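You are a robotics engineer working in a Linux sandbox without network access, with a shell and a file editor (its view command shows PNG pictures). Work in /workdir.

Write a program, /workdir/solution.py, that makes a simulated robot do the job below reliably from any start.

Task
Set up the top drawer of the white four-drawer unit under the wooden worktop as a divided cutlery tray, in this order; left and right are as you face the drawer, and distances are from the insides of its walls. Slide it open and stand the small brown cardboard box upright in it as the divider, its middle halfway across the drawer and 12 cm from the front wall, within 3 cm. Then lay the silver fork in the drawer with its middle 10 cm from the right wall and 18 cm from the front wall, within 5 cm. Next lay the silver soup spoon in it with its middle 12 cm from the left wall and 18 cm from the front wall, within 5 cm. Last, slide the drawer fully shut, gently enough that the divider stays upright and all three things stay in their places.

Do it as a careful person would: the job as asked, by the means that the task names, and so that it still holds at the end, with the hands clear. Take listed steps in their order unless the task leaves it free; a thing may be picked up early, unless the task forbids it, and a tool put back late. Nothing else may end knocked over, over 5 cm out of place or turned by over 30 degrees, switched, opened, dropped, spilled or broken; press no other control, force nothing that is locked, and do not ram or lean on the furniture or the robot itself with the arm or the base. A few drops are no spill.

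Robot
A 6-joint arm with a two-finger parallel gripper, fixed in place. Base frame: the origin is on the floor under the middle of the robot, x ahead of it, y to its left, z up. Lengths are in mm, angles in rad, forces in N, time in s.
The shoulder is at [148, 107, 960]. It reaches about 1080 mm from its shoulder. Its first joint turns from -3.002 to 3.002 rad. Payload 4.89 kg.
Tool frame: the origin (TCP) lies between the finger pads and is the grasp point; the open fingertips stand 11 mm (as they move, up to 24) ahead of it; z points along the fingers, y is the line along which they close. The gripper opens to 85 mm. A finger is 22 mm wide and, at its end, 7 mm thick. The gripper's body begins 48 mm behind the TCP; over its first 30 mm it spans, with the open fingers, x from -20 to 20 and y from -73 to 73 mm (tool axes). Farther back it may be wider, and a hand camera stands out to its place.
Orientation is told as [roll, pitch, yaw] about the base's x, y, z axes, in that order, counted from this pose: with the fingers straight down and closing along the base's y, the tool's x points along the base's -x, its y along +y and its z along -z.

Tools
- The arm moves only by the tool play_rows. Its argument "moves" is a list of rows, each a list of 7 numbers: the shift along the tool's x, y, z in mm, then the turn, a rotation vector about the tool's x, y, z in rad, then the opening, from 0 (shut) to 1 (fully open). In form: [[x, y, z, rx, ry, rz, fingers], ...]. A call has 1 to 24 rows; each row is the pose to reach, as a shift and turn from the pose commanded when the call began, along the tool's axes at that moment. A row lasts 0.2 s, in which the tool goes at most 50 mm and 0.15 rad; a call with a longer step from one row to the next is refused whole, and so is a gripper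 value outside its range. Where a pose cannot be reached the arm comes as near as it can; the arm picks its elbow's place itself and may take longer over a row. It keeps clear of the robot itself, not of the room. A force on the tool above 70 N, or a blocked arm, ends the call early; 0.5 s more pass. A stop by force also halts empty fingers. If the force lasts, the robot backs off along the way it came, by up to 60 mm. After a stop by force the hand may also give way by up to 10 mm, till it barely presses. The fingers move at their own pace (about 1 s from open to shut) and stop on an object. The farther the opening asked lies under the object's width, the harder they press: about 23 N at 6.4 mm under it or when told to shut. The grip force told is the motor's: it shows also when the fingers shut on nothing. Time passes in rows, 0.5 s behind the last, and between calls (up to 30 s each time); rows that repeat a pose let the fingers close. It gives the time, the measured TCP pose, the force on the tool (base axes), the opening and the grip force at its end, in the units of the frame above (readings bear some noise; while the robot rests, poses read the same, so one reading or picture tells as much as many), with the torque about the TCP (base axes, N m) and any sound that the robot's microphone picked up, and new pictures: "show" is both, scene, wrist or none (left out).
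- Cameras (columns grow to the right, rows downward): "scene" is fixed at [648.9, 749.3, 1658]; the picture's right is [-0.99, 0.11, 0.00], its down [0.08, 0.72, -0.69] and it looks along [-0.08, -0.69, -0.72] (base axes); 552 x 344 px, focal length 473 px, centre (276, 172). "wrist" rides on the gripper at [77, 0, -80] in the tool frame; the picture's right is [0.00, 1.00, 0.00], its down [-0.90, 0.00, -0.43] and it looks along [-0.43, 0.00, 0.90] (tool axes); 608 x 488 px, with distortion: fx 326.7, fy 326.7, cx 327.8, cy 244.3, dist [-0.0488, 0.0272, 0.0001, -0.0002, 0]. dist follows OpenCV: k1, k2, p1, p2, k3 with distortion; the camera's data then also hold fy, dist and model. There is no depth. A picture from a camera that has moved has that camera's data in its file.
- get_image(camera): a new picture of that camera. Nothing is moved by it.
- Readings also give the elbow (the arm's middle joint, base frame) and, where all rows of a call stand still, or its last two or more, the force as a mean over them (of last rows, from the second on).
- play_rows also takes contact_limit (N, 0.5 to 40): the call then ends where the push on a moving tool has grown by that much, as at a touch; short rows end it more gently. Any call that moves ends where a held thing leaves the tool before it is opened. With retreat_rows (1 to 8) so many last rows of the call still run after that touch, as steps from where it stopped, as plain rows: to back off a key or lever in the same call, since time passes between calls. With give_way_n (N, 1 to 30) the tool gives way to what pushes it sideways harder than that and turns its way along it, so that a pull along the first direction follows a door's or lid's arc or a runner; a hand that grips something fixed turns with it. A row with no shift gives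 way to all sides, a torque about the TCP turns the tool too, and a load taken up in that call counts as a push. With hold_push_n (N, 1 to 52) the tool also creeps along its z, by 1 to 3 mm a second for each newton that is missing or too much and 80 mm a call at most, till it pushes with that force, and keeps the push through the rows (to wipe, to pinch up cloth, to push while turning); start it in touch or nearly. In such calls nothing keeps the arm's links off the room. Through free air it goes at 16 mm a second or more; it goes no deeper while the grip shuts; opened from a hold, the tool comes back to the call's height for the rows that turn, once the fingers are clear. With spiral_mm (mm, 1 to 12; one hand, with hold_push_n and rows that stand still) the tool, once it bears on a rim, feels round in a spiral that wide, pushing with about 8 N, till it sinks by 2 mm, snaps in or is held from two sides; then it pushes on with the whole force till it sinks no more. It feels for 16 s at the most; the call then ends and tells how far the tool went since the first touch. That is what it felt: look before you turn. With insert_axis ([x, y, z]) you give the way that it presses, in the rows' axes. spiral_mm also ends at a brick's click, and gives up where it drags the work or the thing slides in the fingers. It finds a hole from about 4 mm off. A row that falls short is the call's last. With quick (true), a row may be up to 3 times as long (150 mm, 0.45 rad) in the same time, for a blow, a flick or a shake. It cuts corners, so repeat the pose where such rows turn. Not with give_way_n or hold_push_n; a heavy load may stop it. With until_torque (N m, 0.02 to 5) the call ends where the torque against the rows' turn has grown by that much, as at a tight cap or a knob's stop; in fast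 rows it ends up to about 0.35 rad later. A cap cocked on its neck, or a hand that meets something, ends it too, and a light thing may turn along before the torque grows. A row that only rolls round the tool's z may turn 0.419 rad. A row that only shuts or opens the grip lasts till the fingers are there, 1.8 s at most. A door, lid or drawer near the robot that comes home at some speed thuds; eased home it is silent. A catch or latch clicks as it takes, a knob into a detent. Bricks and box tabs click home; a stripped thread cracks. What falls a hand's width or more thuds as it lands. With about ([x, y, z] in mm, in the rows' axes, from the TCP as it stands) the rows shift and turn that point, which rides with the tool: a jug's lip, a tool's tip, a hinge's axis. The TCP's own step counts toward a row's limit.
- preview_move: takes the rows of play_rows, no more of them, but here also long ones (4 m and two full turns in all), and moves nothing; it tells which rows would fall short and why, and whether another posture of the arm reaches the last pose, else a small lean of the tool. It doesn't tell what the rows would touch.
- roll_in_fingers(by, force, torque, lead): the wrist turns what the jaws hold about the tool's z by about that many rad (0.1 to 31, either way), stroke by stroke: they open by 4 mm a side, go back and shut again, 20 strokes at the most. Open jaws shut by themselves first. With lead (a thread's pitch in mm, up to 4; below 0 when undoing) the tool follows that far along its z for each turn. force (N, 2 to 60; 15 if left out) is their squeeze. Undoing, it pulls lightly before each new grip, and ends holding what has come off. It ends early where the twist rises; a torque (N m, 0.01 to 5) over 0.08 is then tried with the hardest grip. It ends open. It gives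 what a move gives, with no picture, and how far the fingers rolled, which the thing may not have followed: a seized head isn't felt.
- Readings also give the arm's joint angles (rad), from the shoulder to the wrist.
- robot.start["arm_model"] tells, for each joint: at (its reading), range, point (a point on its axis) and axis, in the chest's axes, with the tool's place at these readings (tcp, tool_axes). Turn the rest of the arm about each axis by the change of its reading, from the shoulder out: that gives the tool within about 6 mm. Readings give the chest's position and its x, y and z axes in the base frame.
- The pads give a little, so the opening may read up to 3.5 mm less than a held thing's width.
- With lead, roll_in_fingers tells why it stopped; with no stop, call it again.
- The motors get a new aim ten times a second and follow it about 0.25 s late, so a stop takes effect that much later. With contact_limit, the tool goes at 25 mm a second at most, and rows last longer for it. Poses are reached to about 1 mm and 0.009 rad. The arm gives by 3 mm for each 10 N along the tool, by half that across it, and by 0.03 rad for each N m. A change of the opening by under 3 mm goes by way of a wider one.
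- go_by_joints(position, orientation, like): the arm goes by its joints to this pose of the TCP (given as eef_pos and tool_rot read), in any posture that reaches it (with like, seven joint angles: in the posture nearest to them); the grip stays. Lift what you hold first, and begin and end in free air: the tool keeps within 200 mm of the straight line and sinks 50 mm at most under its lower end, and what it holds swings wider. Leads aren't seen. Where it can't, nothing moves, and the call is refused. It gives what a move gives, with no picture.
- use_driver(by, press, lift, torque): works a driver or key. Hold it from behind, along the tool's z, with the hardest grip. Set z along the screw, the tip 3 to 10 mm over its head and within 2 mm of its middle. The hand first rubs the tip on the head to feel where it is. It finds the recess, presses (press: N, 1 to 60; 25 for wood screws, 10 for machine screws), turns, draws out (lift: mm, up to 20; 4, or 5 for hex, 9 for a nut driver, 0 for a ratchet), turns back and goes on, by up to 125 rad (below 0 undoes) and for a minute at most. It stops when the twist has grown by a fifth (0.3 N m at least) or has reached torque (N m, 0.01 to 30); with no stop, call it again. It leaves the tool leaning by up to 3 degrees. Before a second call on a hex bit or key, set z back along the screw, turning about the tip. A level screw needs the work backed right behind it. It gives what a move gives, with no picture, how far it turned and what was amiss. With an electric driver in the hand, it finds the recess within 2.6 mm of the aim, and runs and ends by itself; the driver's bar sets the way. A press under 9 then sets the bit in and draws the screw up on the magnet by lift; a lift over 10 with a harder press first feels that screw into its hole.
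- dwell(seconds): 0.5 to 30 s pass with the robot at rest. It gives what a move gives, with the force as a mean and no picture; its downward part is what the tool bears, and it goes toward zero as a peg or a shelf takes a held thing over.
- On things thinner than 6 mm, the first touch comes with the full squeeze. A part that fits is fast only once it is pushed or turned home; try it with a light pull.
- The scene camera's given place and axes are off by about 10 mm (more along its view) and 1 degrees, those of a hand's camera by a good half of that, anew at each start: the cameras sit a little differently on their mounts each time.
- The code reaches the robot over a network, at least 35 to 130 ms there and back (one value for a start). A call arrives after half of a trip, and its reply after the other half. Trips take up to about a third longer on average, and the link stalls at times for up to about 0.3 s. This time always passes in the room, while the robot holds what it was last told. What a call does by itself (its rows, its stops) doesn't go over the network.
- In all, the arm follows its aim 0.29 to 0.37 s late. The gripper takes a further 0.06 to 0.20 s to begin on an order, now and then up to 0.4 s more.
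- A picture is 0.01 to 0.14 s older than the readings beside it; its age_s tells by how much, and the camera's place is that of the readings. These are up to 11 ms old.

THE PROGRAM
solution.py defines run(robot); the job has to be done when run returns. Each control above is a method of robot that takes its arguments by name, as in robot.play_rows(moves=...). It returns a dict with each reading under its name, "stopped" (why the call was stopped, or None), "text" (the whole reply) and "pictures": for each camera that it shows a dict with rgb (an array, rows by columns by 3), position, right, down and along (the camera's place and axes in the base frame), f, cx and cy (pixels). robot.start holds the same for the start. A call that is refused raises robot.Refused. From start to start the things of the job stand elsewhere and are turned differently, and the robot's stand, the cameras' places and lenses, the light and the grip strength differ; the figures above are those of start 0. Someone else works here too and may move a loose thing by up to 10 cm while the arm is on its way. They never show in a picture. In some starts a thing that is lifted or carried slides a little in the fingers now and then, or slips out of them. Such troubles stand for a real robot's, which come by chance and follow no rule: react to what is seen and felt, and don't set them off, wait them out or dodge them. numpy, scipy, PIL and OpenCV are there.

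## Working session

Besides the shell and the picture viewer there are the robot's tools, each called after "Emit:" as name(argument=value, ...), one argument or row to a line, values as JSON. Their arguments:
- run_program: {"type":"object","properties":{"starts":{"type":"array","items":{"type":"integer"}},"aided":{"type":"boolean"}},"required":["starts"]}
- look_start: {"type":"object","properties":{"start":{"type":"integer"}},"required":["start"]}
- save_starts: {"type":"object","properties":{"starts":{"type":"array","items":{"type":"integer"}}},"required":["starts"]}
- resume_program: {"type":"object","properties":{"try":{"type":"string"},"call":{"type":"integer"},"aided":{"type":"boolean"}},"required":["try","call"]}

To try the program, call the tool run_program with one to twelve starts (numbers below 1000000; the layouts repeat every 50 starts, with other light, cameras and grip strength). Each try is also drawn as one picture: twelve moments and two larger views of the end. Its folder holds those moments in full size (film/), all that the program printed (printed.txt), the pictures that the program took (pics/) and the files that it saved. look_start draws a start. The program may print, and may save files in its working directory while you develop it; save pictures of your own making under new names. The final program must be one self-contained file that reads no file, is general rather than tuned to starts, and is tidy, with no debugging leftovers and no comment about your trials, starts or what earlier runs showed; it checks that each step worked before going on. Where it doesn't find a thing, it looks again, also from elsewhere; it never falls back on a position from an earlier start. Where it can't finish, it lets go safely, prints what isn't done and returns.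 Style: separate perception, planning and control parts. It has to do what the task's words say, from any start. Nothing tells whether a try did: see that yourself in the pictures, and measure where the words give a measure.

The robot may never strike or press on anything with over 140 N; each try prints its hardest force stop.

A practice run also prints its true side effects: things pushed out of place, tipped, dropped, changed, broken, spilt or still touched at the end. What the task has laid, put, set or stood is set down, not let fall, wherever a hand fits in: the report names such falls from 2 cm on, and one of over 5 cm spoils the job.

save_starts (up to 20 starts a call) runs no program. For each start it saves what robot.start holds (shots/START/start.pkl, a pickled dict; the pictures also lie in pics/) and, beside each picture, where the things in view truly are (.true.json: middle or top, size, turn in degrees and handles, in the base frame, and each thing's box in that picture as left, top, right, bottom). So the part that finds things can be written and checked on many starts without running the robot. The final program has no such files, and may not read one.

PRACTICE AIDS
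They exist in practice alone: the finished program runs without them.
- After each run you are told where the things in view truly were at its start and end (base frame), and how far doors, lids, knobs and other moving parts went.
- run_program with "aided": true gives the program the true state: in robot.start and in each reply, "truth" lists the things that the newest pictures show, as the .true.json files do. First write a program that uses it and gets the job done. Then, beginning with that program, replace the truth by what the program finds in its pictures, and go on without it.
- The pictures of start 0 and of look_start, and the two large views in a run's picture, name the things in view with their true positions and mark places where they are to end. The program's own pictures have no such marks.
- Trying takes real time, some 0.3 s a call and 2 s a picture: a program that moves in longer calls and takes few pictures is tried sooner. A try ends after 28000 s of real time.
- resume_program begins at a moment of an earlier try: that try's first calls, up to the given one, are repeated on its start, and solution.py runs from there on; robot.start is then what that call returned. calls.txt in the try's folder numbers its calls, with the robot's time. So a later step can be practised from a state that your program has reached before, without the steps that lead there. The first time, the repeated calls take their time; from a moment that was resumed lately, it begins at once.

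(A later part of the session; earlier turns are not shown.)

```bash
cd /workdir && cat src/a_head.py src/g_job.py
```

```text
"""Set up the top drawer as a divided cutlery tray.

Lengths are in mm, angles in rad unless a name says degrees. Places are given in the kitchen frame, which is found
from the pictures: its origin is on the floor under the middle of the shut drawer's handle, x points into the
furniture, y to the left as one faces it, z up.
"""
from contextlib import suppress
from dataclasses import dataclass, field, replace
from itertools import combinations, islice, product

import cv2
import numpy as np
from scipy.optimize import least_squares
from scipy.spatial.transform import Rotation

# ----------------------------------------------------------------------------------------------------------------
# Sizes of the furniture, the things and the hand
# ----------------------------------------------------------------------------------------------------------------

WORKTOP_Z, WORKTOP_THICKNESS, WORKTOP_EDGE_X, WORKTOP_END_Y, WORKTOP_DEPTH = 910.0, 40.0, -2.0, 288.0, 620.0
SINK_X, SINK_Y, SINK_WIDTH, KETTLE_X, KETTLE_Y = 90.0, -380.0, 520.0, 330.0, 10.0
HANDLE_Z, HANDLE_LENGTH, HANDLE_THICKNESS = 796.0, 220.0, 12.0
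PANEL_X, PANEL_THICKNESS, PANEL_TOP_Z, PANEL_WIDTH = 47.3, 18.0, 866.0, 532.0
FRONT_WALL_X, INNER_WIDTH, WALL_THICKNESS, RIM_Z, FLOOR_Z = 67.5, 446.0, 12.0, 837.0, 760.0

HANDOVER_PULL, WORKING_PULL, FULL_PULL, DRAWER_APPROACH, DRAWER_PLAY = 135.0, 370.0, 460.0, 60.0, 32.0
HOVER, CARRY_Z, OVERVIEW_Z, STEEPEST_LEAN = 100.0, WORKTOP_Z + 45, WORKTOP_Z + 350, np.radians(55)

FULL_OPENING, FINGER_WIDTH, FINGER_THICKNESS = 85.0, 22.0, 7.0
CAMERA_PLACE, CAMERA_TILT = np.array([77.0, 0.0, -80.0]), 0.446
FINGERS_DOWN = np.diag([-1.0, 1.0, -1.0])

X, Y, UP = np.eye(3)
CLOCK = np.arange(12) * np.pi / 6

# Looks at the worktop: the spot looked at, the viewing direction and the roll of the wrist.
SURVEY = [(130, -170, (0.1, 0.35, -1), 0.0), (90, 90, (0, 0, -1), 1.6), (110, -40, (0.5, 0, -1), -0.3),
          (150, -130, (0, -0.3, -1), -1.6), (90, 120, (0.3, 0.3, -1), 0.6), (90, 0, (0, 0, -1), -2.4),
          (60, -100, (0.3, -0.3, -1), 2.2)]


@dataclass(frozen=True)
class Kind:
    """One of the things to put away: its size, and its place counted from the front wall and the drawer's middle."""
    name: str
    size: tuple
    from_front: float
    to_left: float
    tolerance: float


BOX = Kind("box", (88.0, 24.0, 72.0), 120.0, 0.0, 30.0)
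FORK = Kind("fork", (195.0, 25.0, 22.0), 180.0, 100.0 - INNER_WIDTH / 2, 50.0)
SPOON = Kind("spoon", (177.0, 45.0, 18.0), 180.0, INNER_WIDTH / 2 - 120.0, 50.0)
KINDS, NECK_WIDTH = (BOX, FORK, SPOON), 9.0


class Trouble(Exception):
    """A step could not be done."""


# ----------------------------------------------------------------------------------------------------------------
# Geometry
# ----------------------------------------------------------------------------------------------------------------

def length(vectors):
    return np.linalg.norm(vectors, axis=-1)


def unit(vectors):
    return vectors / length(vectors)[..., None]


def flat(vectors):
    return np.asarray(vectors, float) * [1, 1, 0]


def bearing(vectors):
    return np.arctan2(vectors[..., 1], vectors[..., 0])


def wrap(angle, period=2 * np.pi):
    return (angle + period / 2) % period - period / 2


def turn(vectors):
    return Rotation.from_rotvec(vectors).as_matrix()


def about(axis, angles):
    return turn(np.multiply.outer(angles, axis))


def turn_vector(matrices):
    return Rotation.from_matrix(matrices).as_rotvec()


def inverse(matrices):
    return np.swapaxes(matrices, -1, -2)


def apply(matrices, vectors):
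    return np.einsum("...ij,...j->...i", matrices, vectors)


def choices(*values):
    """Every combination of the values, as one array for each."""
    return np.array(list(product(*values)), float).T


def both_ways(*degrees):
    return np.radians([0, *degrees, *(-np.array(degrees))])


def grid(first, second, step):
    """The points of a map: two (direction, from, to) spans, sampled at the given step."""
    (a, *span_a), (b, *span_b) = first, second
    return np.arange(*span_a, step)[:, None, None] * a + np.arange(*span_b, step)[None, :, None] * b


class Frame:
    """A level frame, placed in the robot's base frame."""

    def __init__(self, origin=np.zeros(3), angle=0.0):
        self.origin, self.angle, self.axes = origin, angle, about(UP, angle)

    def local(self, points):
        return (np.asarray(points) - self.origin) @ self.axes

    def agrees_with(self, other):
        return length(self.origin - other.origin) < 120 and abs(wrap(self.angle - other.angle)) < 0.15

    def moved(self, shift, angle=0.0):
        return Frame(self.origin + self.axes @ shift, self.angle + angle)


@dataclass
class Block:
    """A cuboid; its axes are the columns of a matrix."""
    centre: np.ndarray
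    size: np.ndarray
    axes: np.ndarray = field(default_factory=lambda: np.eye(3))

    @classmethod
    def spanning(cls, *spans):
        return cls(np.mean(spans, 1), np.ptp(spans, axis=1))

    def distance(self, points):
        return length(np.maximum(np.abs((points - self.centre) @ self.axes) - self.size / 2, 0))

    def corners(self):
        return self.centre + (choices(*[(-0.5, 0.5)] * 3).T * self.size) @ self.axes.T


@dataclass
class Thing:
    """A thing as it lies. Its axes run along its length (towards a piece of cutlery's head), width and height."""
    kind: Kind
    centre: np.ndarray
    axes: np.ndarray
    sure: bool = True   # of which way up it is

    @property
    def height(self):
        return np.abs(self.axes[2]) @ self.kind.size

    @property
    def level(self):
        return self.centre[2] - self.height / 2

    @property
    def in_drawer(self):
        return self.level < PANEL_TOP_Z

    @property
    def on_end(self):
        return abs(self.axes[2, 0]) > 0.5

    @property
    def lengthwise(self):
        """The longer of its level axes."""
        return self.axes[:, 2 if self.on_end else 0]

    @property
    def bearing(self):
        return bearing(self.lengthwise)

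    @property
    def width(self):
        """How wide it is between the fingers."""
        if self.kind is BOX:
            return np.abs(np.cross(UP, self.lengthwise) @ self.axes) @ self.kind.size
        return NECK_WIDTH

    def twins(self):
        """The four poses in which a box fills the same space."""
        return [replace(self, axes=self.axes @ turn(np.pi * axis)) for axis in (0 * X, X, Y, UP)]

    def gap_to(self, other):
        """How far it lies from another sighting of it, with a degree of turn counted as a mm."""
        angle = wrap(self.bearing - other.bearing, np.pi)
        return max(length(self.centre - other.centre), abs(np.degrees(angle)))

    def blocks(self, margin=0.0):
        """Its rough shape, grown sideways by a margin."""
        size, grown = np.array(self.kind.size), 2 * margin * (np.abs(self.axes[2]) < 0.5)
        if self.kind is BOX:
            return [Block(self.centre, size + grown, self.axes)]
        return [Block(self.centre, np.array([size[0], NECK_WIDTH, size[2]]) + grown, self.axes),
                Block(self.centre + self.axes[:, 0] * size[0] * 0.34, size * [0.32, 1, 1] + grown, self.axes)]


# ----------------------------------------------------------------------------------------------------------------
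# Control: the job
# ----------------------------------------------------------------------------------------------------------------

class Job:
    """The steps of the job. Each checks that it worked, and raises Trouble where it can't be done."""

    def __init__(self, robot):
        self.start, self.hand, self.kitchen = robot.start, Hand(robot), Kitchen()
        self.mount, self.planner = np.zeros(6), None
        self.laid, self.setbacks, self.confirmed = (), 0, None

    def use_frame(self, frame):
        self.hand.frame, self.planner = frame, Planner(Arm(self.start, frame), self.kitchen)

    def travel(self, pos, rot, load=()):
        paths = self.planner.routes(self.hand.joints, pos, rot, max(self.hand.width, self.hand.opening), load)
        path = next(filter(self.hand.can_set_out, islice(paths, 40)), None)
        if path is None:
            raise Trouble("there is no free way for the arm")
        self.hand.follow(path, 22.0 if load else 35.0)

    def face(self, target, distance, direction, roll=None):
        self.hand.opening = FULL_OPENING
        self.travel(*self.planner.viewpoint(self.hand.joints, np.array(target), distance, np.array(direction), roll))

    def shots_from(self, looks):
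        """A shot for each of these looks in turn; those that the arm can't take up are passed over."""
        for look in looks:
            try:
                self.face(*look)
            except Trouble:
                continue
            yield self.hand.shot()

    def view_of(self, shot):
        return shot.view(self.hand.frame, self.mount)

    def notice(self, shot, half_hidden=None):
        """Note the things that a shot shows, and give them."""
        seen = find_things(self.view_of(shot), self.kitchen, half_hidden)
        self.kitchen.things.update(seen)
        return seen

    # Looking round

    def look_round(self):
        self.find_furniture()
        shots = self.survey()
        self.find_drawer()
        seen = {kind for shot in shots for kind in self.notice(shot)}
        self.find([kind for kind in KINDS if kind not in seen])
        self.kitchen.surveyed = True

    def find_furniture(self):
        """Find the worktop from afar, and have the hand camera confirm it from high above before coming closer."""
        base, views = Frame(), []
        for side in (0.3 * X, 0.6 * X + 0.4 * Y, 0.6 * X - 0.4 * Y, 0 * X):
            views += [View(self.hand.picture("scene"), base), self.hand.shot().view(base)]
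            guess = find_worktop(views)
            if guess:
                self.use_frame(guess)
                for shot in self.shots_from([([100, -50, WORKTOP_Z], 650, side - UP)]):
                    frame = find_worktop([shot.view(base)])
                    if frame and frame.agrees_with(guess):
                        return self.use_frame(frame)
            with suppress(Trouble):
                self.hand.line(self.hand.pos + np.clip(OVERVIEW_Z - self.hand.pos[2], 0, 100) * UP)
        raise Trouble("the worktop wasn't found")

    def survey(self):
        """Look at the worktop from several sides, to true up the hand camera and the frame. Gives the shots."""
        shots, rough = [], self.hand.frame
        for shot in self.shots_from(([x, y, WORKTOP_Z], 340, *aim) for x, y, *aim in SURVEY):
            shots.append(shot)
            mount = calibrate_mount(shots, rough) if len(shots) >= 4 else None
            frame = None if mount is None else square_to_edge([each.view(rough, mount) for each in shots], rough)
            if frame:
                self.mount = mount
                self.use_frame(frame)
                return shots
        raise Trouble("the worktop couldn't be measured")

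    def find_drawer(self):
        for shot in self.shots_from((HANDLE_Z * UP, distance, X - slope * UP)
                                    for distance, slope in ((280, 0.45), (350, 0.6), (330, 0.3), (420, 0.8))):
            middle = find_drawer_front(self.view_of(shot))
            if middle is not None:
                return self.use_frame(self.hand.frame.moved(middle * Y))
        raise Trouble("the drawer wasn't found")

    def find(self, kinds):
        """See these things afresh. One that isn't found may lie far back in the drawer, so that is pulled out more."""
        missing = list(kinds)
        while missing:
            seen = self.search(missing[0])
            if not seen and self.kitchen.pulled:
                self.shift_drawer()
                seen = self.search(missing[0])
            if not seen:
                raise Trouble(f"the {missing[0].name} wasn't found")
            missing = [kind for kind in missing if kind not in seen]
        self.inspect_box()

    def inspect_box(self):
        """Look at the box's broad faces for as long as it isn't plain which way up it is."""
        box = self.kitchen.things[BOX]
        shots = self.shots_from((box.centre, distance, side * (flat(box.axes[:, 1]) + 0.3 * box.lengthwise) - UP)
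                                for distance in (260, 340) for side in (0.9, -0.9))
        while not self.kitchen.things[BOX].sure and (shot := next(shots, None)):
            self.notice(shot)

    def search(self, kind):
        """Look for a thing where it should be, then over the drawer and the worktop, from one side after another.

        Gives all that the first picture with it shows, or None.
        """
        last, looks = self.kitchen.things.get(kind), []
        spots = [(150, -190, WORKTOP_Z), (300, -250, WORKTOP_Z), (150, 80, WORKTOP_Z)]
        if self.kitchen.pulled:
            spots.insert(0, (FRONT_WALL_X + 190 - self.kitchen.pulled, 0, FLOOR_Z))
        for side in np.roll([0 * X, 0.5 * X, 0.5 * Y, -0.5 * Y], -max(self.setbacks - 1, 0), axis=0):
            looks += [(last.centre, 280, side - UP)] if last else []
            looks += [(spot, 360, side - UP) for spot in spots]
        for count, shot in enumerate(self.shots_from(looks)):
            seen = self.notice(shot, half_hidden=kind if count >= 5 else None)
            if kind in seen:
                return seen
        return None

    # The drawer

    def open_drawer(self):
        for _ in range(2):
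            self.slide_drawer(WORKING_PULL)
            self.look_into_drawer()
            if abs(self.kitchen.pulled - WORKING_PULL) < 12:
                return
        raise Trouble("the drawer didn't stay open")

    def shift_drawer(self):
        """Pull the drawer out as far as it can be, or else bring it back from there."""
        with suppress(Trouble):
            self.slide_drawer(self.planner.longest_pull() if self.kitchen.pulled < WORKING_PULL + 15 else WORKING_PULL)
        self.look_into_drawer()

    def shut_drawer(self):
        """Check the things' places against the drawer as it now stands, slide it home and take the hand away."""
        self.look_into_drawer()
        self.put_away(SPOON)
        self.slide_drawer(0.0)
        self.face(HANDLE_Z * UP, 280, X - 0.45 * UP)

    def look_into_drawer(self):
        """Measure how far the drawer is out. A measure that differs from what was felt has to be seen twice."""
        middle, measures = [FRONT_WALL_X - 60 - self.kitchen.pulled / 2, 0, FLOOR_Z], [self.kitchen.pulled]
        for shot in self.shots_from((middle, distance, slope * X - UP, roll) for distance, slope, roll in
                                    ((450, 0.1, None), (500, 0.0, 1.6), (500, 0.3, -1.6), (520, 0.3, 0.0))):
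            pulled = measure_pull(self.view_of(shot), self.kitchen.pulled)
            if pulled is None:
                continue
            if any(abs(pulled - other) < 10 for other in measures):
                self.kitchen.pulled = pulled
                return
            measures.append(pulled)
        raise Trouble("the open drawer wasn't seen")

    def slide_drawer(self, goal):
        """Slide the drawer to a pull, stroke by stroke. After a stroke that went wrong, look at it afresh."""
        for _ in range(6):
            grip = self.planner.drawer_stroke(goal)
            try:
                self.stroke(*grip)
                if abs(self.kitchen.pulled - goal) < 8:
                    return
            except Trouble as trouble:
                print(f"The drawer needs another go: {trouble}.")
                look = self.look_into_drawer if self.kitchen.pulled > HANDOVER_PULL - 20 else self.find_drawer
                look()
        raise Trouble("the drawer didn't go all the way")

    def stroke(self, pos, rot, width, pulled):
        """Take hold of the drawer, slide it to a pull and let go of it."""
        hand, back = self.hand, -DRAWER_APPROACH * rot[:, 2]
        hand.opening = width + DRAWER_PLAY
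        self.travel(pos + back, rot)
        try:
            if hand.feel(pos, rot):
                raise Trouble("something is in the way of the fingers")
            hand.grip(0)
            if abs(hand.width - width) > 4:
                raise Trouble("the fingers didn't get hold of it")
            self.draw(pulled)
            if abs(hand.width - width) > 4:
                raise Trouble("it slipped from the fingers")
        finally:
            hand.grip(width + DRAWER_PLAY)
            hand.line(hand.pos + back, step=12)

    def draw(self, pulled):
        """Move the held drawer to a pull; the last of the way home goes by feel."""
        hand, home = self.hand, self.hand.pos + self.kitchen.pulled * X
        try:
            hand.line(home - max(pulled, 20) * X, step=12)
            if pulled == 0 and not hand.feel(home + 15 * X, force=9, step=2):
                raise Trouble("its stop wasn't felt")
        finally:
            self.kitchen.slide_to(max(0.0, home[0] - hand.pos[0]))

    # The things

    def put_away(self, last):
        """Work on the first thing that is astray, till all up to this one have been set down in their places."""
        things, self.setbacks = self.kitchen.things, 0
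        for _ in range(16):
            astray = [kind for kind in KINDS[:KINDS.index(last) + 1]
                      if kind not in self.laid or not self.kitchen.in_place(things[kind])]
            if not astray:
                return
            self.have_a_go(things[astray[0]])
        raise Trouble(f"the {astray[0].name} couldn't be brought to its place")

    def have_a_go(self, thing):
        """Move a thing, then look where it went and whether those before it are still in their places."""
        kind = thing.kind
        self.laid = KINDS[:KINDS.index(kind)]
        try:
            self.move(thing)
            self.laid += (kind,)
        except Trouble as trouble:
            print(f"The {kind.name} needs another go: {trouble}.")
            self.setbacks += 1
            self.let_go()
        self.find([kind, *self.laid])
        self.confirmed = kind if self.kitchen.things[kind].gap_to(thing) < 8 else None
        if not self.confirmed:
            self.planner.failed_grips.clear()

    def move(self, thing):
        plan = self.planner.next_move(self.hand.joints, thing)
        if plan is None:
            self.planner.failed_grips.clear()
            self.make_room(thing)
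            raise Trouble("there was no way to take hold of it")
        pick, place, goal = plan
        self.planner.failed_grips.append(pick)
        self.hand.opening = pick.opening
        self.travel(pick.above(HOVER), pick.rot)
        self.take(thing, pick, wary=self.confirmed is not thing.kind)
        self.carry(thing, pick, place, goal)
        self.set_down(place, replace(goal, sure=thing.sure))

    def make_room(self, thing):
        """Drag a thing that can't be gripped with the shut fingertips; now and then shift the drawer instead."""
        hand = self.hand
        plan = self.planner.drag(hand.joints, thing) if self.setbacks % 4 != 3 else None
        if plan is None:
            return self.shift_drawer()
        press, release, _ = plan
        hand.opening = 0.0
        self.travel(press.above(HOVER), press.rot)
        if not hand.feel(press.above(8), press.rot) and hand.feel(press.pos - 26 * UP, press.rot, force=4, step=2):
            pressed = hand.pos - 2 * UP
            hand.line(pressed)
            hand.feel(pressed + release.pos - press.pos, force=15)
        hand.line(hand.pos + HOVER * press.way, step=15)

    def take(self, thing, pick, wary):
        """Come down on a thing and grip it. If wary, see before and after coming down that it is still there."""
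        hand = self.hand
        for height in (HOVER, 0 if thing.kind is BOX else 8):
            if hand.feel(pick.above(height), pick.rot):
                raise Trouble("the hand met something on its way down")
            if wary and has_moved(self.view_of(hand.shot()), thing, self.kitchen):
                raise Trouble("it is no longer where it was")
        if thing.kind is not BOX:
            growth = fingertip_depth(pick.rot, 0) - fingertip_depth(pick.rot, pick.opening)
            hand.feel(pick.pos - (growth + 6) * UP, pick.rot, force=2.5, step=2)
            height = hand.pos[2] + growth + 1
            if height > pick.pos[2] + 6:
                raise Trouble("the fingers came down on something")
            hand.line(flat(pick.pos) + height * UP, pick.rot)
        hand.grip(0)
        self.check_held(pick)

    def check_held(self, grip):
        """Check the fingers' opening. Cutlery may also be held by the flat of its neck, which is thin."""
        if not (1.0 if grip.width == NECK_WIDTH else grip.width - 5) < self.hand.width < grip.width + 5:
            raise Trouble("it isn't properly in the fingers")

    def carry(self, thing, pick, place, goal):
        """Lift the held thing and bring it over its goal."""
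        self.hand.line(lifted(thing, pick), step=10)
        self.check_held(pick)
        del self.kitchen.things[thing.kind]
        try:
            for pos, rot in self.planner.carrying_poses(self.hand.pos, pick, place, goal):
                self.travel(pos, rot, pick.load(thing.kind))
                self.check_held(pick)
        finally:
            self.kitchen.things[thing.kind] = thing

    def set_down(self, place, goal):
        """Lower the held thing till it rests, and let go of it."""
        hand, self.kitchen.things[goal.kind] = self.hand, goal
        if not hand.feel(place.above(10), place.rot):
            hand.feel(place.pos - 12 * UP, place.rot, force=2.5, step=2)
        self.check_held(place)
        if hand.pos[2] > place.pos[2] + 4:
            hand.feel(place.pos - 12 * UP, place.rot, force=7, step=2)
        if hand.pos[2] > place.pos[2] + 18:
            raise Trouble("it came to rest too high")
        hand.grip(place.opening)
        hand.line(place.above(HOVER), step=15)

    def let_go(self):
        """Set down whatever may still be in the fingers, and lift the hand clear."""
        hand = self.hand
        if hand.opening == 0 and hand.width > 0.6:
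            hand.feel(flat(hand.pos) + FLOOR_Z * UP, force=4)
        if hand.opening == 0:
            hand.grip(min(hand.width + 24, FULL_OPENING))
        if hand.pos[2] < WORKTOP_Z + HOVER:
            hand.feel(hand.pos + 60 * way_out(hand.rot), force=8)


def run(robot):
    job = Job(robot)
    steps = [("finding the drawer and the things", job.look_round),
             ("opening the drawer", job.open_drawer),
             ("standing the box in it", lambda: job.put_away(BOX)),
             ("laying the fork in it", lambda: job.put_away(FORK)),
             ("laying the spoon in it", lambda: job.put_away(SPOON)),
             ("shutting the drawer", job.shut_drawer)]
    for done, (_, step) in enumerate(steps):
        try:
            step()
        except (Trouble, robot.Refused) as trouble:
            with suppress(Trouble):
                job.let_go()
            print(f"Stopped: {trouble}. Not done: {', '.join(name for name, _ in steps[done:])}.")
            return
    print("The cutlery tray is set up and the drawer is shut.")
```

```bash
cd /workdir && cat src/e_plan.py
```

```text
# ----------------------------------------------------------------------------------------------------------------
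# Planning: models of the arm and the kitchen
# ----------------------------------------------------------------------------------------------------------------

class Arm:
    """The arm's kinematics and rough shape in a frame, with its stand and the scene camera. Poses come in batches."""

    def __init__(self, start, frame):
        model = start["arm_model"]
        chest, origin = frame.axes.T @ np.transpose(start["chest axes"]), frame.local(start["chest position"])
        used = length(model["axis"]) > 0.5
        self.rest = np.array(model["at"])[used]
        self.lowest, self.highest = (np.array(model["range"])[used] + [0.15, -0.15]).T
        self.points = np.array(model["point"])[used] @ chest.T + origin
        self.axes = unit(np.array(model["axis"])[used] @ chest.T)
        self.tcp, self.tool = chest @ model["tcp"] + origin, chest @ np.transpose(model["tool_axes"])
        self.shoulder = self.points[0]
        self.stand = [Block(origin + chest @ [30, -40, -560], np.array([280, 350, 800]), chest),
                      Block(origin + chest @ [-90, -165, 250], np.array([100, 100, 900]), chest),
                      Block(origin + chest @ [-60, -180, 610], np.array([200, 220, 200]), chest),
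                      Block(self.shoulder - 20 * UP, np.full(3, 280), chest),
                      Block(frame.local(start["pictures"]["scene"]["position"]), np.full(3, 120))]

    def forward(self, joints):
        """The tool's position and orientation, and the joints' points and axes."""
        rot, shift, points, axes = np.tile(np.eye(3), (len(joints), 1, 1)), 0, [], []
        for point, axis, angles in zip(self.points, self.axes, (joints - self.rest).T):
            points.append(rot @ point + shift)
            axes.append(rot @ axis)
            rot = rot @ about(axis, angles)
            shift = points[-1] - rot @ point
        return rot @ self.tcp + shift, rot @ self.tool, np.stack(points, 1), np.stack(axes, 1)

    def solve(self, pos, rot):
        """Joint angles with the elbow up that give these poses, and which poses are reached."""
        joints = np.tile([0, 0.3, 1.3, 1.6, np.pi / 2, 0], (len(pos), 1))
        joints[:, 0] = wrap(self.rest[0] + bearing(pos - self.shoulder) - bearing(self.tcp - self.shoulder))
        joints[:, 5] = turn_vector(inverse(self.forward(joints)[1]) @ rot)[:, 2]
        for _ in range(18):
            pos_now, rot_now, points, axes = self.forward(joints)
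            error = np.c_[(pos - pos_now) / 300, turn_vector(rot @ inverse(rot_now))]
            effect = np.concatenate([np.cross(axes, pos_now[:, None] - points) / 300, axes], 2)
            step = np.linalg.solve(effect @ inverse(effect) + 1e-3 * np.eye(6), effect @ error[..., None])[..., 0]
            joints += step / np.maximum(1, np.abs(step).max(1, keepdims=True) / 0.5)
            joints[:, :5] = np.clip(joints[:, :5], self.lowest[:5], self.highest[:5])
        joints[:, 5] = wrap(joints[:, 5])
        return joints, (length(error) < 2e-3) & (np.abs(joints[:, 5]) < self.highest[5])

    def comfortable(self, joints):
        """The joint angles kept within their ranges, with neither elbow nor wrist straight or folded."""
        joints = np.clip(joints, self.lowest, self.highest)
        joints[:, [2, 4]] = np.clip(joints[:, [2, 4]], 0.5, np.pi - 0.6)
        return joints

    def balls(self, joints, opening, load=()):
        """Centres and radii of balls that cover the arm and the hand, and a load of balls in the tool's frame."""
        pos, rot, points, _ = self.forward(joints)
        hand = [(0, 0, -78, 42), (0, 0, -120, 48), (0, 0, -180, 50), (0, 0, -242, 62), (-48, 0, -112, 22),
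                (77, 12, -88, 16), (77, -12, -88, 16), (58, 0, -112, 24), *load]
        half, tip = np.full(len(joints), opening / 2), finger_reach(opening)
        for side in (1, -1):
            hand += [(6, side * (half + 4), tip - 5, 5), (-6, side * (half + 4), tip - 5, 5),
                     (0, side * (half + 12), tip - 30, 13), (0, side * (half + 16), -42, 17),
                     (0, side * (half / 4 + 46), -68, 18)]
        hand = np.stack([np.stack(np.broadcast_arrays(half, *ball)[1:], -1) for ball in hand], 1)
        elbow, wrist = points[:, 2], points[:, 3]
        arm = np.stack([elbow + (wrist - elbow) * share for share in (0, 0.3, 0.55, 0.8, 1)] + [points[:, 4]], 1)
        return (np.concatenate([pos[:, None] + hand[..., :3] @ inverse(rot), arm], 1),
                np.r_[hand[0, :, 3], 80, 55, 55, 60, 80, 80])


@dataclass
class Kitchen:
    """What is known of the kitchen: how far the drawer is pulled out, and where the things were last seen."""
    pulled: float = 0.0
    things: dict = field(default_factory=dict)
    surveyed: bool = False

    def furniture(self):
        inner, outer, front = INNER_WIDTH / 2, PANEL_WIDTH / 2, PANEL_X - PANEL_THICKNESS / 2
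        out, run, wall = self.pulled, (-1500, WORKTOP_END_Y), inner + WALL_THICKNESS
        spans = {
            "worktop": [(WORKTOP_EDGE_X - 3, 650), run, (WORKTOP_Z - WORKTOP_THICKNESS, WORKTOP_Z)],
            "cupboards": [(front, 650), run, (0, WORKTOP_Z)],
            "other handles": [(-10, front), run, (0, FLOOR_Z - 20)],
            "back of the worktop": [(520, 650), run, (0, 1400)],
            "kettle's corner": [(KETTLE_X, 650), (KETTLE_Y, WORKTOP_END_Y), (0, 1150)],
            "side table": [(-350, 650), (WORKTOP_END_Y + 70, 1500), (0, WORKTOP_Z)],
            "things on the side table": [(200, 650), (WORKTOP_END_Y + 70, 1500), (0, 1200)],
            "handle": [(-6 - out, 6 - out), (-HANDLE_LENGTH / 2, HANDLE_LENGTH / 2), (HANDLE_Z - 6, HANDLE_Z + 6)],
            "front panel": [(front - out, front + PANEL_THICKNESS - out), (-outer, outer), (720, PANEL_TOP_Z)],
            "front wall": [(front - out, FRONT_WALL_X + 3 - out), (-wall, wall), (FLOOR_Z, RIM_Z)],
            "left wall": [(front - out, front), (inner - 3, wall), (FLOOR_Z, RIM_Z)],
            "right wall": [(front - out, front), (-wall, 3 - inner), (FLOOR_Z, RIM_Z)],
            "drawer floor": [(front - out, front), (-wall, wall), (720, FLOOR_Z)]}
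        return [Block.spanning(*span) for span in spans.values()]

    def obstacles(self, margin=0.0, without=None):
        loose = [block for kind, thing in self.things.items() if kind is not without for block in thing.blocks(margin)]
        if not self.surveyed:
            loose.append(Block.spanning((WORKTOP_EDGE_X, 650), (-1500, 400), (WORKTOP_Z, WORKTOP_Z + max(BOX.size))))
        return self.furniture() + loose

    def slide_to(self, pulled):
        """Note that the drawer has slid, with what is in it."""
        for thing in self.things.values():
            if thing.in_drawer:
                thing.centre = thing.centre + (self.pulled - pulled) * X
        self.pulled = pulled

    def room_round(self, thing):
        """How far a thing is from the others, and its middle line from the rim of the surface that it lies on."""
        line = thing.centre + np.outer(np.linspace(-0.5, 0.5, 9), thing.lengthwise) * thing.kind.size[0]
        x, y, _ = line.T
        rims = [x - FRONT_WALL_X + self.pulled, INNER_WIDTH / 2 - np.abs(y)] if thing.in_drawer \
            else [x - WORKTOP_EDGE_X, y - SINK_Y, WORKTOP_END_Y - y]
        return np.min(rims + [block.distance(line) - thing.width / 2 for other in self.things.values()
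                              if other.kind is not thing.kind for block in other.blocks()])

    def goal(self, kind):
        """The thing as it is to end, lengthwise from front to back."""
        return Thing(kind, np.array([FRONT_WALL_X + kind.from_front - self.pulled, kind.to_left,
                                     FLOOR_Z + kind.size[2] / 2]), np.eye(3))

    def in_place(self, thing):
        """Whether a thing is the right way up and well within its tolerance."""
        miss = length(thing.centre - self.goal(thing.kind).centre)
        return thing.axes[2, 2] > 0.9 and miss < 0.6 * thing.kind.tolerance


# ----------------------------------------------------------------------------------------------------------------
# Planning: moves
# ----------------------------------------------------------------------------------------------------------------

@dataclass
class Grip:
    """One pose of the tool at a thing, or a batch of them."""
    pos: np.ndarray
    rot: np.ndarray
    width: np.ndarray         # of the thing between the fingers
    opening: np.ndarray       # of the fingers, as they come and go
    way: np.ndarray           # the hand's step for each mm of height, as it comes and goes
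    held_centre: np.ndarray   # the thing's pose in the tool's frame, once the fingers are shut
    held_axes: np.ndarray
    cost: np.ndarray

    def __getitem__(self, index):
        return Grip(*(part[index] for part in vars(self).values()))

    def above(self, height):
        return self.pos + self.way * height

    def moved_to(self, thing):
        """The same grip when the held thing has been lowered into another pose."""
        rot = thing.axes @ inverse(self.held_axes)
        return replace(self, pos=thing.centre - apply(rot, self.held_centre), rot=rot, way=0 * self.way + UP,
                       opening=np.minimum(self.width + 24, FULL_OPENING))

    def load(self, kind):
        """Balls in the tool's frame that cover the held thing."""
        room = np.maximum(np.array(kind.size) / 2 - 12, 0)
        inside = np.unique(choices(np.linspace(-1, 1, 5), (-1, 1), (-1, 1)).T * room, axis=0)
        return [(*(self.held_centre + self.held_axes @ point), 14) for point in inside]


def fingertip_depth(rot, opening):
    """How far the lowest corner of a fingertip lies under the TCP."""
    slope = np.abs(rot[..., 2, :])
    return slope[..., 0] * FINGER_WIDTH / 2 + slope[..., 1] * (opening / 2 + FINGER_THICKNESS) \
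        + slope[..., 2] * finger_reach(opening)


def way_out(rot):
    """The step for each mm of height of a hand that rises and draws back along its fingers."""
    way = UP - rot[..., 2]
    return way / way[..., 2:]


def lifted(thing, pick):
    """Where the hand lifts a thing to: above the worktop, on a slant that brings it out from under its edge."""
    pos = pick.above(CARRY_Z - thing.level)
    if thing.in_drawer:
        under = max(block.corners()[:, 0].max() for block in thing.blocks(8)) - WORKTOP_EDGE_X
        pos[0] = min(pos[0], pick.pos[0] - 2.2 * under)
    return pos


def possible_grips(thing):
    """Ways to take hold of a thing, the plainest first.

    The hand may be pitched about the line along which it closes. It may also be skewed or rolled against the
    thing, which then turns into line as the fingers shut.
    """
    along, width, is_box = thing.lengthwise, thing.width, thing.kind is BOX
    shift, pitch, skew, roll, side, margin, depth = choices(
        (0, 16, -16), both_ways(10, 20, 30, 38, 44, 49), both_ways(15) if is_box else both_ways(12, 24, 36, 48, 60),
        both_ways(10, 20, 30) if is_box else [0], (0, np.pi), (17, 8), (26, 17) if is_box else [0])
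    in_line = about(UP, thing.bearing + side) @ FINGERS_DOWN @ about(Y, pitch)
    mismatch = about(UP, skew) @ about(along, roll)
    pivot, rot = flat(thing.centre) + np.outer(shift, along) + thing.level * UP, mismatch @ in_line
    if is_box:
        pivot[:, 2] += np.maximum(thing.height - depth, fingertip_depth(rot, width) + 3)
        reach = np.zeros_like(pivot)
    else:
        pad = np.outer(np.sin(2 * pitch), -X) * FINGER_WIDTH / 2 + finger_reach(0) * UP
        reach = flat(apply(in_line, pad)) - np.outer(fingertip_depth(in_line, 0), UP)
    opening = (width + 2 * margin + FINGER_WIDTH * np.abs(np.sin(skew)) + 40 * np.abs(np.sin(roll))) / np.cos(skew)
    cost = np.degrees(np.abs(pitch) + 1.5 * np.abs(skew) + 1.3 * np.abs(roll)) + np.abs(shift) - 3 * margin - depth
    return Grip(pivot - apply(mismatch, reach), rot, np.full(len(rot), width), np.minimum(opening, FULL_OPENING),
                way_out(rot), apply(inverse(in_line), thing.centre - pivot + reach), inverse(in_line) @ thing.axes,
                cost)[np.argsort(cost)]


def possible_presses(thing):
    """Ways to press on a thing's top with the shut fingertips, the plainest first."""
    shift, lean, azimuth, spin = choices((28, -28) if thing.kind is BOX else (0, 30, -30, 60, -60),
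                                         np.radians([1, 20, 35, 48]), CLOCK, (0, np.pi))
    rot = about(UP, azimuth) @ about(Y, lean) @ FINGERS_DOWN @ about(UP, spin)
    pad = np.outer(np.cos(spin), -X) * FINGER_WIDTH / 2 + finger_reach(0) * UP
    pos = thing.centre + np.outer(shift, thing.lengthwise) + (thing.height / 2 + 2) * UP - apply(rot, pad)
    cost = np.degrees(lean) + np.abs(shift)
    return Grip(pos, rot, 0 * cost, 0 * cost, way_out(rot), apply(inverse(rot), thing.centre - pos),
                inverse(rot) @ thing.axes, cost)[np.argsort(cost)]


class Planner:
    """Chooses poses that the arm reaches without touching anything."""

    def __init__(self, arm, kitchen):
        self.arm, self.kitchen, self.failed_grips, self.dice = arm, kitchen, [], np.random.default_rng(0)

    def clearances(self, joints, opening, blocks, load=()):
        """For each set of joint angles, how far each of the arm's balls is from each obstacle."""
        centres, radii = self.arm.balls(joints, opening, load)
        return np.concatenate([block.distance(centres) - radii for block in blocks + self.arm.stand], axis=1)

    def possible(self, pos, rot, opening, blocks, clearance=-0.5):
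        joints, reached = self.arm.solve(pos, rot)
        return reached & (self.clearances(joints, opening, blocks).min(1) > clearance)

    def approachable(self, grips, heights, blocks):
        """Which of the grips can be come to through these heights above them."""
        good = grips.rot[:, 2, 2] < -np.cos(STEEPEST_LEAN)
        for height in heights:
            if good.any():
                some = grips[good]
                good[good] = self.possible(some.above(height), some.rot, some.opening, blocks)
        return good

    def detours(self, ends):
        """Joint angles to pass on the way between two: none, then over the top, then ever wider at random."""
        yield []
        pos, rot = self.arm.forward(ends)[:2]
        for rise, back in sorted(product((0, 20, 45, 90, 130, 180, 260), (0, 50, 120, -50)), key=np.linalg.norm)[1:]:
            vias, reached = self.arm.solve(pos + rise * UP - back * unit(flat(pos - self.arm.shoulder)), rot)
            yield vias[reached]
        for spread in np.linspace(0.1, 0.6, 1500):
            vias = ends[0] + np.outer(np.sort(self.dice.random(2)), ends[1] - ends[0])
            yield self.arm.comfortable(vias + self.dice.normal(0, spread, 6) * [1, 1, 1, 1, 0.3, 0.3])

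    def routes(self, joints, pos, rot, opening, load=()):
        """Paths of poses that lead from these joint angles to a pose and keep off the obstacles, the shortest first."""
        goal, reached = self.arm.solve(pos[None], rot[None])
        if not reached[0]:
            raise Trouble("a pose is out of reach")
        ends, blocks = np.r_[[joints], goal], self.kitchen.obstacles()
        needed = np.minimum(self.clearances(ends, opening, blocks, load).min(0), 24) - 4
        for vias in self.detours(ends):
            corners = [joints, *vias, goal[0]]
            path = np.concatenate([np.linspace(a, b, 2 + int(np.abs(b - a).max() / 0.01))
                                   for a, b in zip(corners, corners[1:])])
            if all((self.clearances(poses, opening, blocks, load) > needed).all() for poses in (path[::15], path)):
                yield list(zip(*self.arm.forward(path)[:2]))[1:-1] + [(pos, rot)]

    def viewpoint(self, joints, target, distance, direction, roll=None):
        """A pose from which the hand camera sees the target, as nearly as may be in this direction."""
        slant, azimuth, spin, scale = choices(np.radians(np.arange(1, 80, 12)), CLOCK, CLOCK, (1, 0.8))
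        camera = about(UP, azimuth) @ about(Y, -slant) @ FINGERS_DOWN @ about(UP, spin)
        rot = camera @ about(Y, CAMERA_TILT)
        pos = target - camera[..., 2] * distance * scale[:, None] - rot @ CAMERA_PLACE
        options, reached = self.arm.solve(pos, rot)
        cost = np.arccos(np.clip(camera[..., 2] @ unit(direction), -1, 1)) + (1 - scale) \
            + 0.06 * length(options - joints) + 0.15 * np.abs(options[:, 4] - np.pi / 2)
        if roll is not None:
            cost += 0.3 * np.abs(options[:, 5] - roll)
        cost[~reached | (self.clearances(options, FULL_OPENING, self.kitchen.obstacles()).min(1) < 50)] = np.inf
        if np.isinf(cost.min()):
            raise Trouble("there is no place to look from")
        return pos[cost.argmin()], rot[cost.argmin()]

    def longest_pull(self):
        """How far the drawer can come out and stay clear of the robot's stand."""
        front = grid((Y, -PANEL_WIDTH / 2, PANEL_WIDTH / 2 + 1), (UP, 720, PANEL_TOP_Z), 19.0)
        pulls = np.arange(FULL_PULL, WORKING_PULL, -10)
        return next((pulled for pulled in pulls
                     if min(block.distance(front - pulled * X).min() for block in self.arm.stand) > 20), WORKING_PULL)

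    def drawer_stroke(self, goal):
        """The grip, on the handle or else on the front panel's edge, that slides the drawer farthest towards a goal.

        Gives the tool's pose, the width that it holds, and the pull that it gets to. Where the handle can't be drawn
        all the way, it is left as soon as the panel's edge is out from under the worktop.
        """
        lean, swivel, side, across = choices(np.radians([70, 62, 80, 0]), both_ways(15, 30), (1, -1), (0, 1, -1))
        on_handle = lean > 0
        rot = about(Y, -lean) @ about(UP, side * np.pi / 2) @ FINGERS_DOWN @ about(Y, swivel)
        shut = np.where(on_handle[:, None], HANDLE_Z * UP + np.outer(across, 30 * Y),
                        [PANEL_X, 0, PANEL_TOP_Z - 4] + np.outer(across, 70 * Y))
        width = np.where(on_handle, HANDLE_THICKNESS, PANEL_THICKNESS)
        pulls = np.linspace(self.kitchen.pulled, goal, 13)
        going, farthest = np.ones(len(rot), bool), np.zeros(len(rot), int)
        for step, pulled in enumerate(pulls):
            blocks, pos = Kitchen(pulled).furniture(), shut - pulled * X
            going &= self.possible(pos, rot, width + DRAWER_PLAY, blocks, 3)
            free = going & self.possible(pos - DRAWER_APPROACH * rot[..., 2], rot, width + DRAWER_PLAY, blocks, 3)
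            going &= free | (step > 0)
            farthest[free] = step
        best = np.argmax(farthest + on_handle - np.abs(swivel) - 0.2 * np.abs(across))
        if farthest[best] == 0:
            raise Trouble("the drawer is out of reach")
        pulled = pulls[farthest[best]]
        if on_handle[best] and pulls[0] + 20 < HANDOVER_PULL < pulled < goal:
            pulled = HANDOVER_PULL
        return shut[best] - pulls[0] * X, rot[best], width[best], pulled

    def transfer(self, joints, grips, goals):
        """The plainest of the grips by which a thing can be left as one of the goals: (pick, place, goal), or None."""
        plans = []
        for failed in self.failed_grips:
            grips = grips[(length(grips.pos - failed.pos) > 25) | (length(grips.rot - failed.rot).max(1) > 0.15)]
        for first in range(0, len(grips.pos), 200):
            picks = grips[first:first + 200]
            picks = picks[self.approachable(picks, (0, HOVER / 2, HOVER), self.kitchen.obstacles(4))]
            for rank, goal in enumerate(goals):
                blocks = self.kitchen.obstacles(4, without=goal.kind) + goal.blocks()
                top = max(CARRY_Z - goal.level, HOVER)
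                good = picks[self.approachable(picks.moved_to(goal), (0, top, top / 3, top * 2 / 3), blocks)]
                if len(good.pos):
                    taking, leaving = (self.arm.solve(grip.pos, grip.rot)[0] for grip in (good, good.moved_to(goal)))
                    cost = good.cost + 8 * length(leaving - taking) + 2 * length(taking - joints) + rank
                    plans.append((cost.min(), good[cost.argmin()], goal))
            if plans:
                _, pick, goal = min(plans, key=lambda plan: plan[0])
                return pick, pick.moved_to(goal), goal
        return None

    def effort(self, thing):
        """How hard a thing is to get at: far from the arm, crosswise to it, or on its end with its top turned away."""
        out = flat(thing.centre - self.arm.shoulder)
        facing = unit(out) @ thing.lengthwise
        return length(out) + 100 * (facing if thing.on_end else -abs(facing))

    def free_places(self, kind, poses, in_drawer=False):
        """Free places on the worktop or in the drawer for a thing in one of these rest poses, the handiest first."""
        spots = choices(FRONT_WALL_X - self.kitchen.pulled + np.array([110, 160]), (-70, 0, 70), [FLOOR_Z]) \
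            if in_drawer else choices(range(80, 200, 25), range(-280, 160, 40), [WORKTOP_Z])
        places = [Thing(kind, spot + np.abs(pose[2]) @ kind.size / 2 * UP, about(UP, angle) @ pose)
                  for pose, spot, angle in product(poses, spots.T, CLOCK)]
        return sorted((place for place in places if self.kitchen.room_round(place) > 45 and self.effort(place) > 350),
                      key=self.effort)

    def stages(self, thing):
        """Lists of poses to bring a thing into, from its place in the drawer to mere steps on the way there.

        A box that lies flat or upside down is first set on its end, and from there upright.
        """
        kind, goal, pose = thing.kind, self.kitchen.goal(thing.kind), about(UP, -thing.bearing) @ thing.axes
        yield [goal, replace(goal, axes=about(UP, np.pi))]
        if pose[2, 2] < 0.5:
            next_poses = [np.eye(3)] if thing.on_end else about(Y, [np.pi / 2, -np.pi / 2])
            yield from (self.free_places(kind, next_poses, in_drawer)[:32] for in_drawer in (False, True))
        yield [place for place in self.free_places(kind, [pose])
               if thing.in_drawer or self.effort(place) < self.effort(thing) - 20][:16]
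        if pose[2, 2] < 0.5 and not thing.in_drawer:
            yield self.free_places(kind, [pose], in_drawer=True)[:16]

    def next_move(self, joints, thing):
        """How to bring a thing to its place, or else a step nearer to that: (pick, place, goal), or None."""
        grips = possible_grips(thing)
        return next(filter(None, (self.transfer(joints, grips, goals) for goals in self.stages(thing))), None)

    def drag(self, joints, thing):
        """How to drag a thing a little way, to where it is easier to grip: (press, release, goal), or None."""
        def ease(goal):
            blocks = self.kitchen.obstacles(4, without=thing.kind) + goal.blocks()
            return 25 * np.sqrt(self.approachable(possible_grips(goal), (0, HOVER), blocks).sum()) - self.effort(goal)

        goals = [replace(thing, centre=thing.centre + shift) for shift in about(UP, CLOCK) @ X * 55]
        goals = [goal for goal in goals if self.kitchen.room_round(goal) > min(self.kitchen.room_round(thing), 30)]
        return self.transfer(joints, possible_presses(thing), sorted(goals, key=ease, reverse=True)[:2])

    def carrying_poses(self, pos, pick, place, goal):
        """Poses by which a lifted thing gets over its goal, with the worktop or the drawer always under it."""
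        end = place.above(CARRY_Z - goal.level)
        crossing = np.interp(WORKTOP_EDGE_X, [end[0], pos[0]], [end[1], pos[1]])
        via = pos + (np.clip(pos[1], -130, 130) - pos[1]) * Y
        if end[0] < WORKTOP_EDGE_X < pos[0] and abs(crossing) > 150 \
                and self.possible(via[None], pick.rot[None], 0.0, self.kitchen.obstacles())[0]:
            yield via, pick.rot
        yield end, place.rot
```

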